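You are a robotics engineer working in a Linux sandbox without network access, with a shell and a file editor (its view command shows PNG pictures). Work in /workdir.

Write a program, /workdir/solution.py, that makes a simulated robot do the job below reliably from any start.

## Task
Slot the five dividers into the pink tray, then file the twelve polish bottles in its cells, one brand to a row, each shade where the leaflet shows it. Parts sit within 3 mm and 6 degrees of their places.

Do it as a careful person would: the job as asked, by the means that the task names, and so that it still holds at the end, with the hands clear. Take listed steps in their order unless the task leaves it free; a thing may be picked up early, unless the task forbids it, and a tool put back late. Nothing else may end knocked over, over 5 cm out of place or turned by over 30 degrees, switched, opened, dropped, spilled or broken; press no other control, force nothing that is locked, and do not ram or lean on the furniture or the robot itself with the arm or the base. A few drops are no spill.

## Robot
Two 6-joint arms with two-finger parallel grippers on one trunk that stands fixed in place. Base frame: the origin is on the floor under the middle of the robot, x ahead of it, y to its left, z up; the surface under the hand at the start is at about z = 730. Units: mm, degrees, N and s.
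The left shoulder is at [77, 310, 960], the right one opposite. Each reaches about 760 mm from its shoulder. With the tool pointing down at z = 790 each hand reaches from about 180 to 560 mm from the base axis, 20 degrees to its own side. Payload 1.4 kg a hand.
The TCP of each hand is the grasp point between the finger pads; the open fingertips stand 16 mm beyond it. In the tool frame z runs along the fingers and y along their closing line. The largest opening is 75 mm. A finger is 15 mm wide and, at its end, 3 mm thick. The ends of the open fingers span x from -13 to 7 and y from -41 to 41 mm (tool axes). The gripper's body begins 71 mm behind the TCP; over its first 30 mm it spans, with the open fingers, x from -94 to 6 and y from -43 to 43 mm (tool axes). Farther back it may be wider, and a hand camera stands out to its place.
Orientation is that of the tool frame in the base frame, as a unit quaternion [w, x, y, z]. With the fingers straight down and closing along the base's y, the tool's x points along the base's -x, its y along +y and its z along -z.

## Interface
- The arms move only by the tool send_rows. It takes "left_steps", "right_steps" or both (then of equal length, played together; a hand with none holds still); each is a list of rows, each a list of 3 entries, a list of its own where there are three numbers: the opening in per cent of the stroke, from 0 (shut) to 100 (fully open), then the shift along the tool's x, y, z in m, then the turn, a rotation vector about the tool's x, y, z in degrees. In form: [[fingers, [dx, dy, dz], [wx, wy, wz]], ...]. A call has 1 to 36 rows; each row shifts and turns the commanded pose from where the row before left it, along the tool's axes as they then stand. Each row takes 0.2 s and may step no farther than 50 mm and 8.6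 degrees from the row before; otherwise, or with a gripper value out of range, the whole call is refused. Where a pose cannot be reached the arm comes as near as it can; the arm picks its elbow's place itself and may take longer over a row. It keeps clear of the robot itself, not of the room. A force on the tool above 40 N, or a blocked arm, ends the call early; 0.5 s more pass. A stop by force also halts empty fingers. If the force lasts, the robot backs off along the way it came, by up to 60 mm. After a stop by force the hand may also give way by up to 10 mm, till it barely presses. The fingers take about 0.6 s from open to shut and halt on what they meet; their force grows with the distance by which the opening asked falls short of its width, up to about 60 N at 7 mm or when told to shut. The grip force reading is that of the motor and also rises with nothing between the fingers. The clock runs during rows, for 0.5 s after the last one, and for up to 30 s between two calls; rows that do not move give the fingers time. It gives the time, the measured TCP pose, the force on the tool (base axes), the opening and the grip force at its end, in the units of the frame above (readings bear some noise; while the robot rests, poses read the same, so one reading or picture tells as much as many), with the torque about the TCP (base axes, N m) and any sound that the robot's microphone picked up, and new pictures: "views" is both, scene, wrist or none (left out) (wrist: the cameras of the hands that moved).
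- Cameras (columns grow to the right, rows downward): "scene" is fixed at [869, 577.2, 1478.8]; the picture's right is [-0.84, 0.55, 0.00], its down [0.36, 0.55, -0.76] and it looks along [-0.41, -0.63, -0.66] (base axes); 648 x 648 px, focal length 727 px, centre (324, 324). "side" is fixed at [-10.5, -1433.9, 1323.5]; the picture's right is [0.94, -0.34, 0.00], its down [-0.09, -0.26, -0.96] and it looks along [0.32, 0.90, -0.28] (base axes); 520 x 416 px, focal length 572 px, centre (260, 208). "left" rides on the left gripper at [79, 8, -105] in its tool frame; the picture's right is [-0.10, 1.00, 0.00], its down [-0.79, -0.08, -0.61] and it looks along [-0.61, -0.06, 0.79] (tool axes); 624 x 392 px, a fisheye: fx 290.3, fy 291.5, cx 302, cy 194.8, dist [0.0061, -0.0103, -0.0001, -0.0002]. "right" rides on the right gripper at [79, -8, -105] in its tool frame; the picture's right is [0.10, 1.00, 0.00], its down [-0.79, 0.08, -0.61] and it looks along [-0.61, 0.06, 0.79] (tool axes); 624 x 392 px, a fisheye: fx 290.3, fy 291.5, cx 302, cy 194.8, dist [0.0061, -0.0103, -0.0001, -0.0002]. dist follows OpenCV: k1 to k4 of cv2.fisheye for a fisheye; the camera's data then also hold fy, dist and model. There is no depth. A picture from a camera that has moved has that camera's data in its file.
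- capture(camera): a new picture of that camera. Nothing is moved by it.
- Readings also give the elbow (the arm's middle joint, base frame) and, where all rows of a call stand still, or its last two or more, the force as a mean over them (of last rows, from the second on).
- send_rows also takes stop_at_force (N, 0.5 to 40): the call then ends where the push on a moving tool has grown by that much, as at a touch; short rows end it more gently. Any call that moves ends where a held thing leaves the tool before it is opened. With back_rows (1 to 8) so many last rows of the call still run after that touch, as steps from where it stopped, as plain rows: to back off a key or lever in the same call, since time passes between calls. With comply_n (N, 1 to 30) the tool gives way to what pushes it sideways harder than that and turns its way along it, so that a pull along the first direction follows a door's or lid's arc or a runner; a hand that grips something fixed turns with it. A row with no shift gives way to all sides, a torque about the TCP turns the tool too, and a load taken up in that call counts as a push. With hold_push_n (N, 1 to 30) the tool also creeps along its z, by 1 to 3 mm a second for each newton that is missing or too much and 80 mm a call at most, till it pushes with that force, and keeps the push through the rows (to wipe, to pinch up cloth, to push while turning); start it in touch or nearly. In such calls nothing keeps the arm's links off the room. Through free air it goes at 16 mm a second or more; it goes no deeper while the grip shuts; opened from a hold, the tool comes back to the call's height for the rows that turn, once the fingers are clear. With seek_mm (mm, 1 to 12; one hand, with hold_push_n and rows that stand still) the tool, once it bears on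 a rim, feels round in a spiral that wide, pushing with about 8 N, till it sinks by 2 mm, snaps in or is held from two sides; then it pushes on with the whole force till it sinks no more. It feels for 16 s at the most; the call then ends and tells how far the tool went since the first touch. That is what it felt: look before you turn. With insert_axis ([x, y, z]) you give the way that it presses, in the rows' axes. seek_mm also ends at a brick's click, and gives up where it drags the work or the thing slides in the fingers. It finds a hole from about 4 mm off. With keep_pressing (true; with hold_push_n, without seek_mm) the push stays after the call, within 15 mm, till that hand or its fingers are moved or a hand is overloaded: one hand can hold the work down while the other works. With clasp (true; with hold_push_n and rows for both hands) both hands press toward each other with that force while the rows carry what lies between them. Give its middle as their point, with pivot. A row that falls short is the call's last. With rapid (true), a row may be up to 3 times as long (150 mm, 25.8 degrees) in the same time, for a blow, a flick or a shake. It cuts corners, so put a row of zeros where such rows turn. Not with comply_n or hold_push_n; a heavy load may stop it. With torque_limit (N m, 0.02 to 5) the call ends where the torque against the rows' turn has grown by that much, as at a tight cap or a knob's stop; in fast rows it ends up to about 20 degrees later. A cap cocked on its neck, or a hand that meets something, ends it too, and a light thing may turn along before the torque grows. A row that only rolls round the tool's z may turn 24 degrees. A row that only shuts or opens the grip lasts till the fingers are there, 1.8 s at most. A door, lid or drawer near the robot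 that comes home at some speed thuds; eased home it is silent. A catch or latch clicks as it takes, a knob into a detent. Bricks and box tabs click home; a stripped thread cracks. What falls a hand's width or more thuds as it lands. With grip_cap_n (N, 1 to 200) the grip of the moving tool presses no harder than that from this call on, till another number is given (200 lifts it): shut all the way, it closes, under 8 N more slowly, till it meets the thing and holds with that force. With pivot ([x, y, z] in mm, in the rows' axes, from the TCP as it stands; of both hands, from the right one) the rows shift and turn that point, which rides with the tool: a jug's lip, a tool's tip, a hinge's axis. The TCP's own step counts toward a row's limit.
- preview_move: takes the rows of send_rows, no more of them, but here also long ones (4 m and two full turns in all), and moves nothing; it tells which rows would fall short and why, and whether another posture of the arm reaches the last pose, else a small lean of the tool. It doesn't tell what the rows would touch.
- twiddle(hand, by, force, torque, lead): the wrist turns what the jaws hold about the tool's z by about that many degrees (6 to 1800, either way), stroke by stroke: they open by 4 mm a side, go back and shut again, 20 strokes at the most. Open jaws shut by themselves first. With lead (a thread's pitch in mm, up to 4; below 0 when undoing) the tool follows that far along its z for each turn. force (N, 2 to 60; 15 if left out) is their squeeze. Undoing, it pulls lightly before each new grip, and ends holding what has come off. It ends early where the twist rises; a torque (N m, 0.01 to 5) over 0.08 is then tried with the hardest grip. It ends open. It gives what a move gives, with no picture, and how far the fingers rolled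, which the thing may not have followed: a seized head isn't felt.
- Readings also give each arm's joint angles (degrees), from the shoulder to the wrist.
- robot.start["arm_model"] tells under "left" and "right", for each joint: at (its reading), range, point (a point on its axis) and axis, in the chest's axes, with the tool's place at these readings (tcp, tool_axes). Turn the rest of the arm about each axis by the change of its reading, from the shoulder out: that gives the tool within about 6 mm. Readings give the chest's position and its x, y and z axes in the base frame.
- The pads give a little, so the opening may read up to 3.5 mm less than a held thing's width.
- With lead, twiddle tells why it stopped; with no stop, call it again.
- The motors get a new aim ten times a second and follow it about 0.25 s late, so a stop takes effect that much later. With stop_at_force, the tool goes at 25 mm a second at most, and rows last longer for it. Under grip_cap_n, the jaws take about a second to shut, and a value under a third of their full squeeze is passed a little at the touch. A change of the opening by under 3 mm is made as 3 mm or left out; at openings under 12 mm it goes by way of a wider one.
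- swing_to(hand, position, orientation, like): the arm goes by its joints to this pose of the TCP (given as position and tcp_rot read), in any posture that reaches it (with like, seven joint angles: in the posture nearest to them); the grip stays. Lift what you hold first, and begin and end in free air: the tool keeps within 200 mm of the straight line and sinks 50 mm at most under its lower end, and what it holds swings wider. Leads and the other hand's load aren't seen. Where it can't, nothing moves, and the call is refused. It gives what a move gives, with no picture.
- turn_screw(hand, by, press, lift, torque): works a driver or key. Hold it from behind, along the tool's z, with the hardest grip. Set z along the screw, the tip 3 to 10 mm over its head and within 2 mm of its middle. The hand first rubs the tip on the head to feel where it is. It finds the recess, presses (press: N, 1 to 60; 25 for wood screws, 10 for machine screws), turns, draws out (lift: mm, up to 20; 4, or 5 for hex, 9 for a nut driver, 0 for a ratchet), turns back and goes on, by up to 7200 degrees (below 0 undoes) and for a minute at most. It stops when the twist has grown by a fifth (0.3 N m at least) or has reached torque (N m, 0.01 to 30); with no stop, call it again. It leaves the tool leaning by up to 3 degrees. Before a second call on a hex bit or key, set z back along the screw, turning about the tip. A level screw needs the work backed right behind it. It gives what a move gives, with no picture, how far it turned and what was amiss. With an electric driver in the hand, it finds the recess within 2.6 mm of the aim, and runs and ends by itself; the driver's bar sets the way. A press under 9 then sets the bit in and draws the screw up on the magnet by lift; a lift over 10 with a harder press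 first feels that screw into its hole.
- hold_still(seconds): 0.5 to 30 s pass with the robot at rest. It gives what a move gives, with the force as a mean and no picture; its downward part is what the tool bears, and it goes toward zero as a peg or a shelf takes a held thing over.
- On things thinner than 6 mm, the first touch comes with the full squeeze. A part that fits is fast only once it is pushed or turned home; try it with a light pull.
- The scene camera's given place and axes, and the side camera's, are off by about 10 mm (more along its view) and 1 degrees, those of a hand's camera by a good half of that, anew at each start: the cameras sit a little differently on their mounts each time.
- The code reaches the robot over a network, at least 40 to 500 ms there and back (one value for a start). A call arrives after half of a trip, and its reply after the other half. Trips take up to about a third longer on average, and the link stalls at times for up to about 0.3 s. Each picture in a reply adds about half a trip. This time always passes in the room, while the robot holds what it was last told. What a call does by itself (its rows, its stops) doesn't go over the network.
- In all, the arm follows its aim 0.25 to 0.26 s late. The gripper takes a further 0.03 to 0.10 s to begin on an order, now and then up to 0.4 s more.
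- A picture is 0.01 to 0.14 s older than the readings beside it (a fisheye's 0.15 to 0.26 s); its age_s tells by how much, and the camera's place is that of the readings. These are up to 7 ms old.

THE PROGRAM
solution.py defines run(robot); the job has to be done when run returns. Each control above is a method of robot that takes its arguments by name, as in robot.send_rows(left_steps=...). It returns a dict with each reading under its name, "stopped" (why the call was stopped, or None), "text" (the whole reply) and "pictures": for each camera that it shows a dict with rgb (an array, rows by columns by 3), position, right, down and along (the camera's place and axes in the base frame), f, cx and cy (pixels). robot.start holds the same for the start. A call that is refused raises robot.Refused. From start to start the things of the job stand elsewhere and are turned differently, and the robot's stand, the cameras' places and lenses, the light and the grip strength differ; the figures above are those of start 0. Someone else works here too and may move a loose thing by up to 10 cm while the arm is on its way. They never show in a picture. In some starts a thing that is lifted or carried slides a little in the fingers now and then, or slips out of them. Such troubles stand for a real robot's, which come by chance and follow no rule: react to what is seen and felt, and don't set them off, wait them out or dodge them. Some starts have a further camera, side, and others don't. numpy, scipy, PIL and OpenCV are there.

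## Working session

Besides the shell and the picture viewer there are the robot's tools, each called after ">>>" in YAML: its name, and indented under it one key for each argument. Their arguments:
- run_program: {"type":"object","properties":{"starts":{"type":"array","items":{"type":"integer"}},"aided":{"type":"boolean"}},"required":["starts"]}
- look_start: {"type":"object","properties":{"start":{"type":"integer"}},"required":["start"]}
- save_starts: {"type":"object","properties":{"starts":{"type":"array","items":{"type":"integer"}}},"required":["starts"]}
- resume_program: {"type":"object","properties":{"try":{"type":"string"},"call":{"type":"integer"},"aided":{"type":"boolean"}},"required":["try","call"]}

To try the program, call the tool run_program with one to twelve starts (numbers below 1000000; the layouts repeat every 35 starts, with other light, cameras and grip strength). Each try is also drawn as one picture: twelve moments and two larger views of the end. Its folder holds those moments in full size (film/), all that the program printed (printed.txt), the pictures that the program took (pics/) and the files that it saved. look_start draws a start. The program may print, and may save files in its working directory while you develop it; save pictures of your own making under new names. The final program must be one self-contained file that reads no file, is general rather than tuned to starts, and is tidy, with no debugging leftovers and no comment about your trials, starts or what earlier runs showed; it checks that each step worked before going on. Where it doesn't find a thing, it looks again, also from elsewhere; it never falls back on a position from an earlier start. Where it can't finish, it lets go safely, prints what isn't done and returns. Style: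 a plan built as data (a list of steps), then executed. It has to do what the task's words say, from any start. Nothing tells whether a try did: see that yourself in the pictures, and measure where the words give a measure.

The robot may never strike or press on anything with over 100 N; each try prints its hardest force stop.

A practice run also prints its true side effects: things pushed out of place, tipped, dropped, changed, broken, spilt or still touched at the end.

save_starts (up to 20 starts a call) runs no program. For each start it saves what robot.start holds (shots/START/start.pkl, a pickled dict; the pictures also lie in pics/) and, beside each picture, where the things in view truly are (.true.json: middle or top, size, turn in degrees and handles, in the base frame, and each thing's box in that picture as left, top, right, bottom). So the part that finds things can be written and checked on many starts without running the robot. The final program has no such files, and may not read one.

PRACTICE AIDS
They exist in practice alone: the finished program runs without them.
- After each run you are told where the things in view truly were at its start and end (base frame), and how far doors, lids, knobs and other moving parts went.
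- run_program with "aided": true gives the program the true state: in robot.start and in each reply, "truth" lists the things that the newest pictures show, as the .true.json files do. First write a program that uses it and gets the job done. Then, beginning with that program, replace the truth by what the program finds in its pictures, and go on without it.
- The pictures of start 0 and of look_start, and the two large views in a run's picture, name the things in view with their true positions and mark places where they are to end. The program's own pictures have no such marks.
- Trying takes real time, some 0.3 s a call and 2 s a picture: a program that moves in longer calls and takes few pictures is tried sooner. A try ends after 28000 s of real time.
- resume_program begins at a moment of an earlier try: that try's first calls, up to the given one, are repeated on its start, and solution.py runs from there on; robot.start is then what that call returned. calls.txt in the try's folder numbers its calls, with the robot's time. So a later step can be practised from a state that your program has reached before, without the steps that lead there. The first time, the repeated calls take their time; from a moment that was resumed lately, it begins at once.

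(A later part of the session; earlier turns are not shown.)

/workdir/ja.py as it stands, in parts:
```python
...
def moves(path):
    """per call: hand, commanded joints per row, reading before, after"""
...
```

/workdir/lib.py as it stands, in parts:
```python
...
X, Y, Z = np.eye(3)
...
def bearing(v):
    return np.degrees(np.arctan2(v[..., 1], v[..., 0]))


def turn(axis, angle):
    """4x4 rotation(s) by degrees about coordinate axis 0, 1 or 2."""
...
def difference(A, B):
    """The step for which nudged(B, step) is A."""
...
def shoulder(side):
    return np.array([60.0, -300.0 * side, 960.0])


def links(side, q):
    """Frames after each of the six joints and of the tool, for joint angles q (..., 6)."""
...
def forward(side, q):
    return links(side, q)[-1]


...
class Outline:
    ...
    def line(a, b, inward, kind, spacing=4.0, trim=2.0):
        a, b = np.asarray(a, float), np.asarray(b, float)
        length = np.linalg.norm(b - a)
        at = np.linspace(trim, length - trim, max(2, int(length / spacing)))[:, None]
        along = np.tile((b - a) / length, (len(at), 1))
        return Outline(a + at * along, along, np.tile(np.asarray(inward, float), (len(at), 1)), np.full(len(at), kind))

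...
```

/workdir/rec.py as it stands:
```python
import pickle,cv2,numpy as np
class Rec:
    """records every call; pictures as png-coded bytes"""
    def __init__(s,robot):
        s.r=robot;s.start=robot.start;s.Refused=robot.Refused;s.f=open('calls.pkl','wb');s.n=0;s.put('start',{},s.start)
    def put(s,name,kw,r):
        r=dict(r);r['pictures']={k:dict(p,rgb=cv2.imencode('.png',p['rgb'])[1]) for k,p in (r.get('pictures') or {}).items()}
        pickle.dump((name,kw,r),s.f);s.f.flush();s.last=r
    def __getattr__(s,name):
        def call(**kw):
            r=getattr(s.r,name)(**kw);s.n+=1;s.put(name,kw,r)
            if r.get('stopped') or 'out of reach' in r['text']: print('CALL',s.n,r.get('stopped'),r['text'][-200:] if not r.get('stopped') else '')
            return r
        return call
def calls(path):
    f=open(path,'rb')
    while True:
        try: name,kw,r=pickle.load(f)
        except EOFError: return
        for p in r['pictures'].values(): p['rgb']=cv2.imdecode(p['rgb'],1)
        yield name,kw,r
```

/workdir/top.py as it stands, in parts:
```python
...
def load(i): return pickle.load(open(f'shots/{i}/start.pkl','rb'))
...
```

View /workdir/v/a.png

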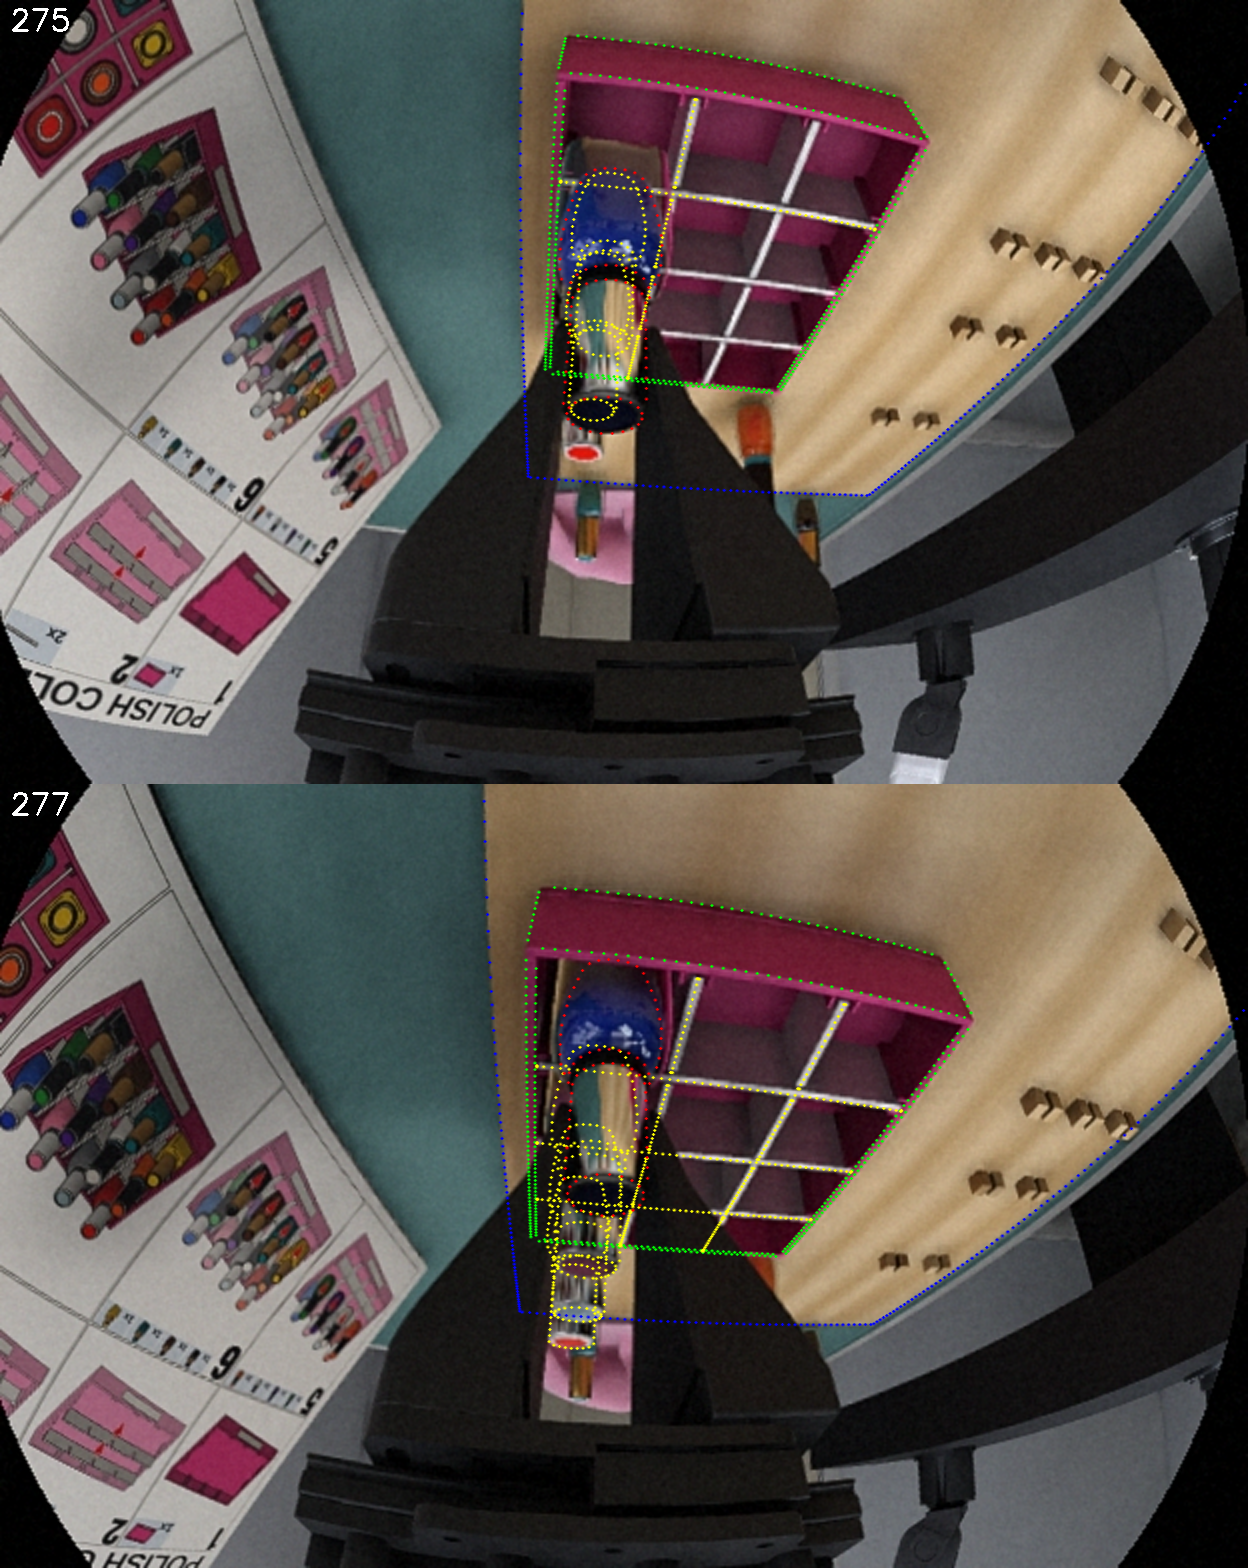

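```bash
cd /workdir && cat > sc.py <<'E'
import cv2,numpy as np
COL=[(200,0,0),(0,0,220),(0,150,0),(0,160,220),(180,0,180),(160,160,0),(0,0,0),(120,120,120)]
def sc(x,y,c=0,title='',w=400,h=220,yl=None):
    im=np.full((h,w,3),255,np.uint8);x=np.asarray(x,float);y=np.asarray(y,float);c=np.broadcast_to(c,x.shape).astype(int)
    x0,x1=x.min(),x.max();y0,y1=yl or (y.min(),y.max())
    X=lambda v:int(35+(v-x0)/(x1-x0+1e-9)*(w-45));Y=lambda v:int(h-18-(v-y0)/(y1-y0+1e-9)*(h-30))
    def ticks(a,b):
        s=10**np.floor(np.log10((b-a)/3+1e-9));s*=max(k for k in(1,2,5) if (b-a)/(s*k)>=3);return np.arange(np.ceil(a/s)*s,b,s)
    for t in ticks(x0,x1): cv2.line(im,(X(t),0),(X(t),h-15),(225,)*3);cv2.putText(im,'%g'%round(t,4),(X(t)-10,h-3),0,.35,(0,0,0))
    for t in ticks(y0,y1): cv2.line(im,(30,Y(t)),(w,Y(t)),(225,)*3);cv2.putText(im,'%g'%round(t,4),(0,Y(t)+4),0,.35,(0,0,0))
    for a,b,k in zip(x,y,c): cv2.circle(im,(X(a),Y(b)),2,COL[k%8],-1)
    cv2.putText(im,title,(45,11),0,.42,(0,0,0));return im
def sheet(ims,cols,out='v/a.png'): cv2.imwrite(out,np.vstack([np.hstack(ims[i:i+cols]) for i in range(0,len(ims),cols)]))
E
cat > t65.py <<'E'
from lib import *
import pickle;from sc import *
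D=pickle.load(open('cache/moves.pkl','rb'))
free=[d for d in D if not (d['st'][1]=='bring' and d['st'][0]=='glide' and d['k'] is not None and (d['k']>1 or d['w']>10) and d['path'].shape[0]>0 and forward(d['side'],d['path'][-1])[2,3]<forward(d['side'],d['l0'])[2,3])]
print(len(free));ims=[]
for j in range(6):
    R=[]
    for d in free:
        c=d['cmd'][:,j];p=np.r_[d['l0'][j],d['path'][:,j]];dp=np.diff(p);mv=np.flatnonzero(np.abs(dp)>0.02)
        if not len(mv) or np.abs(p-p[0]).max()<0.1: continue
        s=np.sign(dp[mv[-1]]);k=mv[-1]
        while k>0 and dp[k-1]*s>-0.001:k-=1
        run=abs(p[-1]-p[k]);F=links(d['side'],d['q']);r=np.linalg.norm((F[3][:3,3]-shoulder(d['side']))[:2])
        R.append((s,c[-1]-d['q'][j],run,r,abs(dp[mv[-1]]),d['link'][j]-p[-1],d['st'][0]=='swing',d['side'],{'0':0,'4':1,'17':2,'26':3}[d['run'].split('start')[1]]))
    R=np.array(R);G=R[R[:,6]==0]
    ims+=[sc(np.log10(R[:,2]),R[:,1],R[:,6],f'j{j} lag vs log run (red swing)'),sc(G[:,3],G[:,1],G[:,8],'glide lag vs wrist radius, by start'),sc(np.arcsinh(G[:,2]*G[:,0]*3),G[:,5],G[:,7]>0,'glide err vs asinh(3 run), by side',yl=(-.7,.7))]
sheet(ims,3)
E
python3 t65.py
```

```text
628
```

View /workdir/v/a.png

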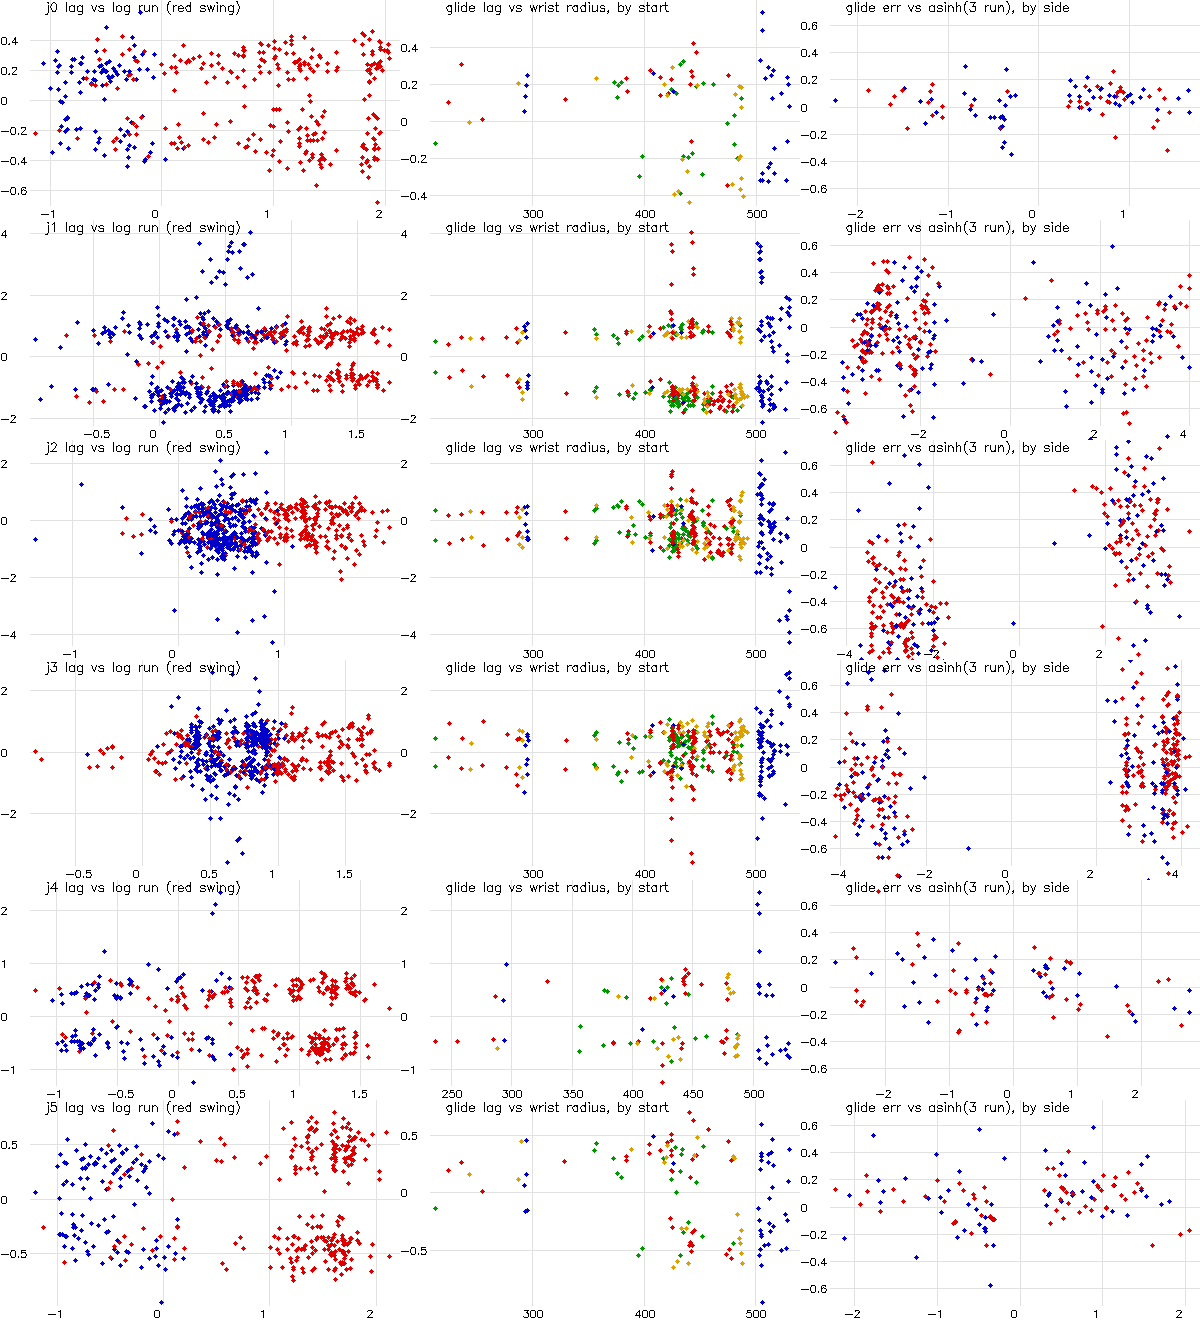

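```bash
cd /workdir && cat > t66.py <<'E'
from lib import *
import pickle
np.set_printoptions(precision=2,suppress=True,linewidth=200)
D=pickle.load(open('cache/moves.pkl','rb'))
def down(d): return forward(d['side'],d['path'][-1])[2,3]<forward(d['side'],d['l0'])[2,3]
def kind(d):
    if d['st'][0]=='swing': return 'swing'
    if not down(d): return 'up'
    if d['st'][1]=='take': return 'take'
    if d['run'][:3]=='023' and d['k']==1 and d['w']<5: return 'aim'
    return 'contact'
def err(d):
    T=forward(d['side'],d['link']);e=difference(T,forward(d['side'],d['path'][-1]));a=bearing(T[:3,3]-shoulder(d['side']))
    R=turn(2,-a)[:3,:3];return np.r_[R@e[:3],R@e[3:]]*[1,d['side'],1,1,1,1]
for k in('swing','up','take','aim'):
  for far in(0,1):
    E=np.array([err(d) for d in D if kind(d)==k and (d['q'][2]<50)==far])
    print(k,far,len(E),'mean',np.median(E,0),'mad',1.48*np.median(np.abs(E-np.median(E,0)),0))
for d in D:
    if kind(d) in('aim','take'):
        p=np.vstack([d['l0'],d['path']]);print(kind(d),d['run'][9:],d['n'],'%.0f'%d['q'][2],np.round(p[-1]-p[0],1),np.round(err(d)[:3],1),'%.1f'%err(d)[4])
E
python3 t66.py | head -90
```

```text
swing 0 256 mean [ 1.32  0.01  2.21 -0.01 -0.51 -0.01] mad [2.63 0.73 1.4  0.17 0.38 0.16]
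swing 1 12 mean [ 1.85  0.09  4.37  0.13 -0.63  0.03] mad [0.78 0.84 0.91 0.29 0.16 0.15]
up 0 179 mean [ 3.07  0.3   2.77  0.01 -0.6   0.  ] mad [1.84 0.48 1.81 0.05 0.39 0.03]
up 1 34 mean [ 2.17 -0.21  3.21  0.06 -0.55 -0.01] mad [1.21 0.56 1.74 0.07 0.22 0.03]
take 0 42 mean [-0.08  0.42 -0.11  0.04 -0.05 -0.02] mad [1.14 0.78 1.02 0.12 0.26 0.13]
take 1 0 mean nan mad nan
aim 0 47 mean [ 0.36  0.46 -0.23 -0.02 -0.13 -0.02] mad [0.85 0.62 1.2  0.15 0.21 0.13]
aim 1 15 mean [-0.44 -0.24 -1.32  0.02 -0.09  0.07] mad [1.45 1.17 4.14 0.29 0.84 0.12]
take 0 31 130 [ 0.3  6.3  2.2 -8.2 -0.2  0.3] [-1.   1.5 -0.6] -0.1
aim 0 36 48 [-0.5 -0.2  4.7 -3.5 -0.5 -0.9] [ 0.1 -0.3 -0.3] -0.1
aim 0 41 48 [ 0.2  2.1  0.5 -2.2 -0.9  0.5] [-2.3  0.6 -2.7] 0.2
aim 0 44 48 [-0.3  2.  -0.1 -1.7  0.3  0.1] [-2.6 -0.1 -2. ] 0.5
aim 0 47 47 [ 0.1  1.4  1.6 -3.  -0.2 -0.1] [-3.4 -0.5 -4.5] 0.7
aim 0 50 45 [ 0.1  1.8  0.8 -3.2  0.1  0.7] [-0.6  1.9 -2.9] 0.4
aim 0 55 46 [-0.5 -0.1  2.9 -2.  -0.1 -0.5] [ 0.3 -0.8 -0.4] -0.2
aim 0 61 44 [-0.5  1.6  1.8 -3.4 -2.7  0.3] [-1.3 -1.5 -5.5] 0.6
aim 0 64 45 [ 0.2  0.2  3.7 -4.2  0.  -0.1] [-1.1  0.1 -4.1] 0.5
aim 0 69 36 [ 0.   5.6 -6.9  3.7 -1.5 -1.3] [ 2.6 -2.9  6.8] -0.9
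aim 0 72 38 [ 0.2  1.1  2.3 -2.  -0.  -0.1] [-0.4  1.3 -1.3] -0.1
aim 0 80 129 [-0.1  9.1  1.1 -9.3 -0.6 -0.2] [0.6 1.2 2.1] 0.0
take 0 87 130 [ 0.2  7.8 -0.  -7.7 -0.1 -0.1] [-1.8  1.4  0.2] 0.7
aim 0 92 33 [-1.6 -1.2  6.8 -4.3 -0.5 -1.4] [ 3.  -0.2  5.4] -0.7
aim 0 95 31 [ 0.5  0.7  2.3 -1.3 -0.2  0.2] [ -1.2   1.1 -10.3] 0.6
aim 0 98 32 [ 0.4 -1.5  6.6 -5.2  0.  -0.4] [0.5 0.4 0.2] -0.3
aim 0 103 26 [ 0.1  1.6 -0.9 -1.6 -1.   1. ] [ 3.6 -2.5  2.3] -1.2
aim 0 106 28 [ 0.  -0.6  1.9 -0.4 -0.2 -0.2] [ 2.  -1.2  8.3] -1.0
take 4 30 103 [ 0.4  6.1  1.4 -6.4 -0.3  0.7] [ 0.2  0.9 -0.1] -0.0
aim 4 35 67 [-0.8 -0.2  4.3 -3.8 -0.1 -1. ] [-0.3  0.9 -0.4] -0.3
aim 4 40 66 [ 0.1  1.6  1.5 -2.5 -0.8 -0.5] [ 0.6 -1.2 -0.2] -0.1
aim 4 43 66 [ 0.2  0.6  2.7 -2.5 -0.3  0.2] [1.4 0.3 0.9] -0.3
take 4 52 96 [ 0.   4.6  1.2 -5.4 -0.1  0.3] [-0.4  0.1  0.3] -0.1
aim 4 57 81 [-0.7  0.9  2.8 -3.  -0.3 -1.1] [-0.6 -1.2 -1. ] 0.0
take 4 66 131 [ 0.1  7.4  1.3 -7.9 -0.3  0.1] [-3.  -1.  -1.6] 0.8
aim 4 71 91 [ 0.6  0.1  4.2 -3.4  0.3  0.5] [-0.6  0.5 -0.6] -0.1
aim 4 74 91 [ 0.3  2.2  1.2 -1.9 -0.   0.1] [0.4 0.2 0.3] -0.3
take 4 83 139 [ 0.3  7.4  2.2 -9.1 -0.1  0.2] [-1.2  1.6 -1.1] 0.2
aim 4 88 82 [ 0.2  0.7  3.  -3.   0.   0.8] [-0.2  0.5  1. ] -0.2
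aim 4 93 81 [ 0.1  0.9  3.2 -4.9  1.   0. ] [-0.3 -0.2  0.3] 0.2
aim 4 98 81 [ 0.1  1.1  2.7 -4.3  1.   0.1] [-1.   0.6 -2.1] 0.1
aim 4 104 79 [ 0.6 -0.3  5.3 -6.6  2.3  0.2] [1.3 0.1 2.6] -0.3
take 4 113 143 [ 0.7  8.4  2.  -9.8 -0.2  0.5] [-1.9  0.1 -1.2] 0.3
aim 4 118 89 [ 0.3  0.4  3.6 -3.4  0.1  0.4] [0.2 1.1 0. ] -0.0
take 4 133 117 [ 0.2  4.7  3.5 -8.   0.4  0.4] [-0.5  1.5 -0.3] 0.0
take 4 148 74 [ 0.   2.6  4.  -6.4  0.2  0.1] [-0.1  0.1  0.7] -0.2
take 4 172 74 [-0.1  2.3  4.4 -6.8  0.  -0.1] [0.7 0.6 0.7] -0.2
take 4 192 67 [ 0.   2.9  3.9 -5.7 -0.1 -0.1] [-0.1  0.5  0.6] -0.0
take 4 230 64 [ 0.1  2.   5.4 -6.9  0.3  0.2] [ 0.3 -0.5  0.3] 0.1
take 17 30 106 [ 0.3  4.5  1.5 -6.5 -0.1  0.6] [-0.3  1.  -0.8] 0.1
aim 17 35 84 [-1.1  1.7  1.3 -1.7 -0.7 -1.5] [1.1 0.1 0.5] -0.4
aim 17 38 86 [ 0.1  0.4  3.8 -3.8  0.1  0.2] [-0.1 -0.4 -1.3] -0.1
aim 17 41 86 [ 0.1  2.1  0.9 -2.  -0.  -0. ] [-0.9 -0.6 -2.1] 0.0
take 17 50 111 [ 0.1  5.   2.2 -6.7 -0.3  0.4] [ 0.2  0.6 -0.5] -0.1
aim 17 55 97 [-0.5  0.1  4.1 -4.4  0.3 -0.7] [ 0.7 -0.2 -0.6] 0.0
aim 17 61 96 [-0.4  1.3  2.5 -4.2 -1.9 -0.2] [ 0.5 -0.4 -0.4] -0.0
take 17 71 81 [ 0.3  3.3  3.7 -5.9  0.1  0.3] [-0.1  0.6  0.8] -0.2
aim 17 76 76 [ 0.7  0.4  3.5 -3.4  0.1  0.9] [-0.7  0.7 -1.9] -0.1
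take 17 85 86 [ 0.1  4.   1.9 -5.5 -0.   0.2] [ 0.7 -0.2  0.8] -0.2
aim 17 90 87 [ 0.4  1.6  1.5 -2.1  0.2  0.7] [-0.3  1.  -0.5] -0.3
aim 17 96 86 [ 0.8  0.4  4.1 -5.9  2.6  0.1] [ 0.4  1.3 -0.5] -0.2
aim 17 102 84 [ 0.9  0.1  4.8 -6.3  2.6  0.2] [0.9 0.4 0.6] -0.1
take 17 112 149 [  0.    9.1   2.5 -10.5  -0.1   0. ] [-1.1 -0.3 -1.2] 0.2
aim 17 117 105 [ 0.4  0.7  3.1 -3.7  0.1  0.4] [ 0.7  0.8 -0.5] -0.2
aim 17 123 103 [ 0.5  0.3  4.7 -7.1  1.6 -0.1] [-0.7  0.5 -2.2] 0.3
aim 17 129 102 [ 0.6  0.   5.2 -7.2  1.9  0.1] [0.5 0.5 1. ] -0.0
take 17 144 109 [ 0.   3.5  4.2 -7.2 -0.4  0.3] [ 0.7 -0.2  0.2] -0.3
take 17 163 71 [ 0.2  2.4  5.1 -7.1 -0.1 -0. ] [1.7 1.  1.3] -0.3
take 17 185 76 [-0.8  0.3  8.6 -9.2 -1.7 -0.9] [ 0.4  0.4 -0.3] -0.1
take 17 203 89 [-0.   3.3  4.1 -6.6 -0.1  0.1] [0.1 0.3 0. ] -0.2
take 17 224 83 [-0.1  2.8  4.  -6.3 -0.3 -0.2] [-0.1  1.9  0.8] -0.2
take 17 250 61 [ 0.2  2.2  5.2 -6.1 -0.2  0. ] [0.5 2.1 1.2] -0.3
take 17 271 87 [-0.   3.2  3.9 -6.3 -0.1  0.1] [ 0.8 -0.2  0.8] -0.4
take 26 34 130 [-0.3  5.9  2.1 -7.7 -0.2 -0.4] [-2.8  1.2 -1.8] 0.4
aim 26 39 60 [-0.7 -1.5  6.8 -5.3 -0.1 -0.9] [ 1.1  1.8 -0.2] -0.0
aim 26 42 62 [-0.3  0.2  3.6 -3.3  0.1 -0.3] [-0.2 -0.9 -2.6] -0.3
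aim 26 47 61 [ 0.1  1.1  1.7 -2.8 -0.8 -0.2] [ 0.4 -0.7 -0.4] -0.2
aim 26 52 60 [ 0.1  1.   2.4 -3.4 -0.7 -0.1] [1.5 1.  0.3] -0.2
aim 26 57 61 [ 0.2  1.   2.4 -3.2 -0.6  0. ] [0.5 0.  0.5] -0.3
aim 26 64 60 [-0.6 -0.4  4.9 -3.8 -0.2 -0.8] [2.6 0.5 4. ] -0.7
aim 26 67 61 [-0.2  0.7  2.5 -1.9 -0.  -0.2] [ 0.5 -0.7 -2.5] -0.1
aim 26 72 61 [ 0.1  0.9  2.3 -3.3 -0.9  0. ] [-0.4  0.9 -1.4] 0.3
aim 26 75 61 [-0.3  1.3  2.  -2.9 -0.3 -0.1] [1.  0.7 1.3] -0.5
take 26 85 92 [ 0.3  3.5  1.7 -6.1  0.3  0.4] [ 0.2  0.1 -0.3] -0.0
aim 26 90 87 [-0.7  0.4  3.8 -3.5  0.1 -1. ] [-0.1  1.  -0.4] -0.1
aim 26 96 85 [-0.5  0.9  2.7 -4.  -1.9 -0.3] [-0.1  0.3  0. ] 0.1
aim 26 102 84 [-0.5  1.4  2.  -3.6 -1.9 -0.3] [ 0.1 -0.2 -1.4] -0.0
aim 26 108 82 [-0.4  1.4  2.1 -3.5 -1.8 -0.3] [-0.7  0.3 -0.1] 0.3
aim 26 114 81 [-0.5  1.2  2.4 -3.7 -2.  -0.4] [-0.4  0.5  0.9] -0.2
take 26 124 97 [ 0.   4.1  1.3 -5.5 -0.1 -0. ] [ 0.7  0.  -0.1] -0.3
aim 26 129 79 [ 0.3  0.5  3.3 -3.2  0.1  0.6] [ 0.3  0.8 -0.2] -0.3
aim 26 132 80 [-0.1  1.3  2.1 -2.3  0.1  0.1] [-0.5  0.8 -1.2] -0.3
numpy/_core/fromnumeric.py:3860: RuntimeWarning: Mean of empty slice.
  return _methods._mean(a, axis=axis, dtype=dtype,
numpy/_core/_methods.py:144: RuntimeWarning: invalid value encountered in scalar divide
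  ret = ret.dtype.type(ret / rcount)
```

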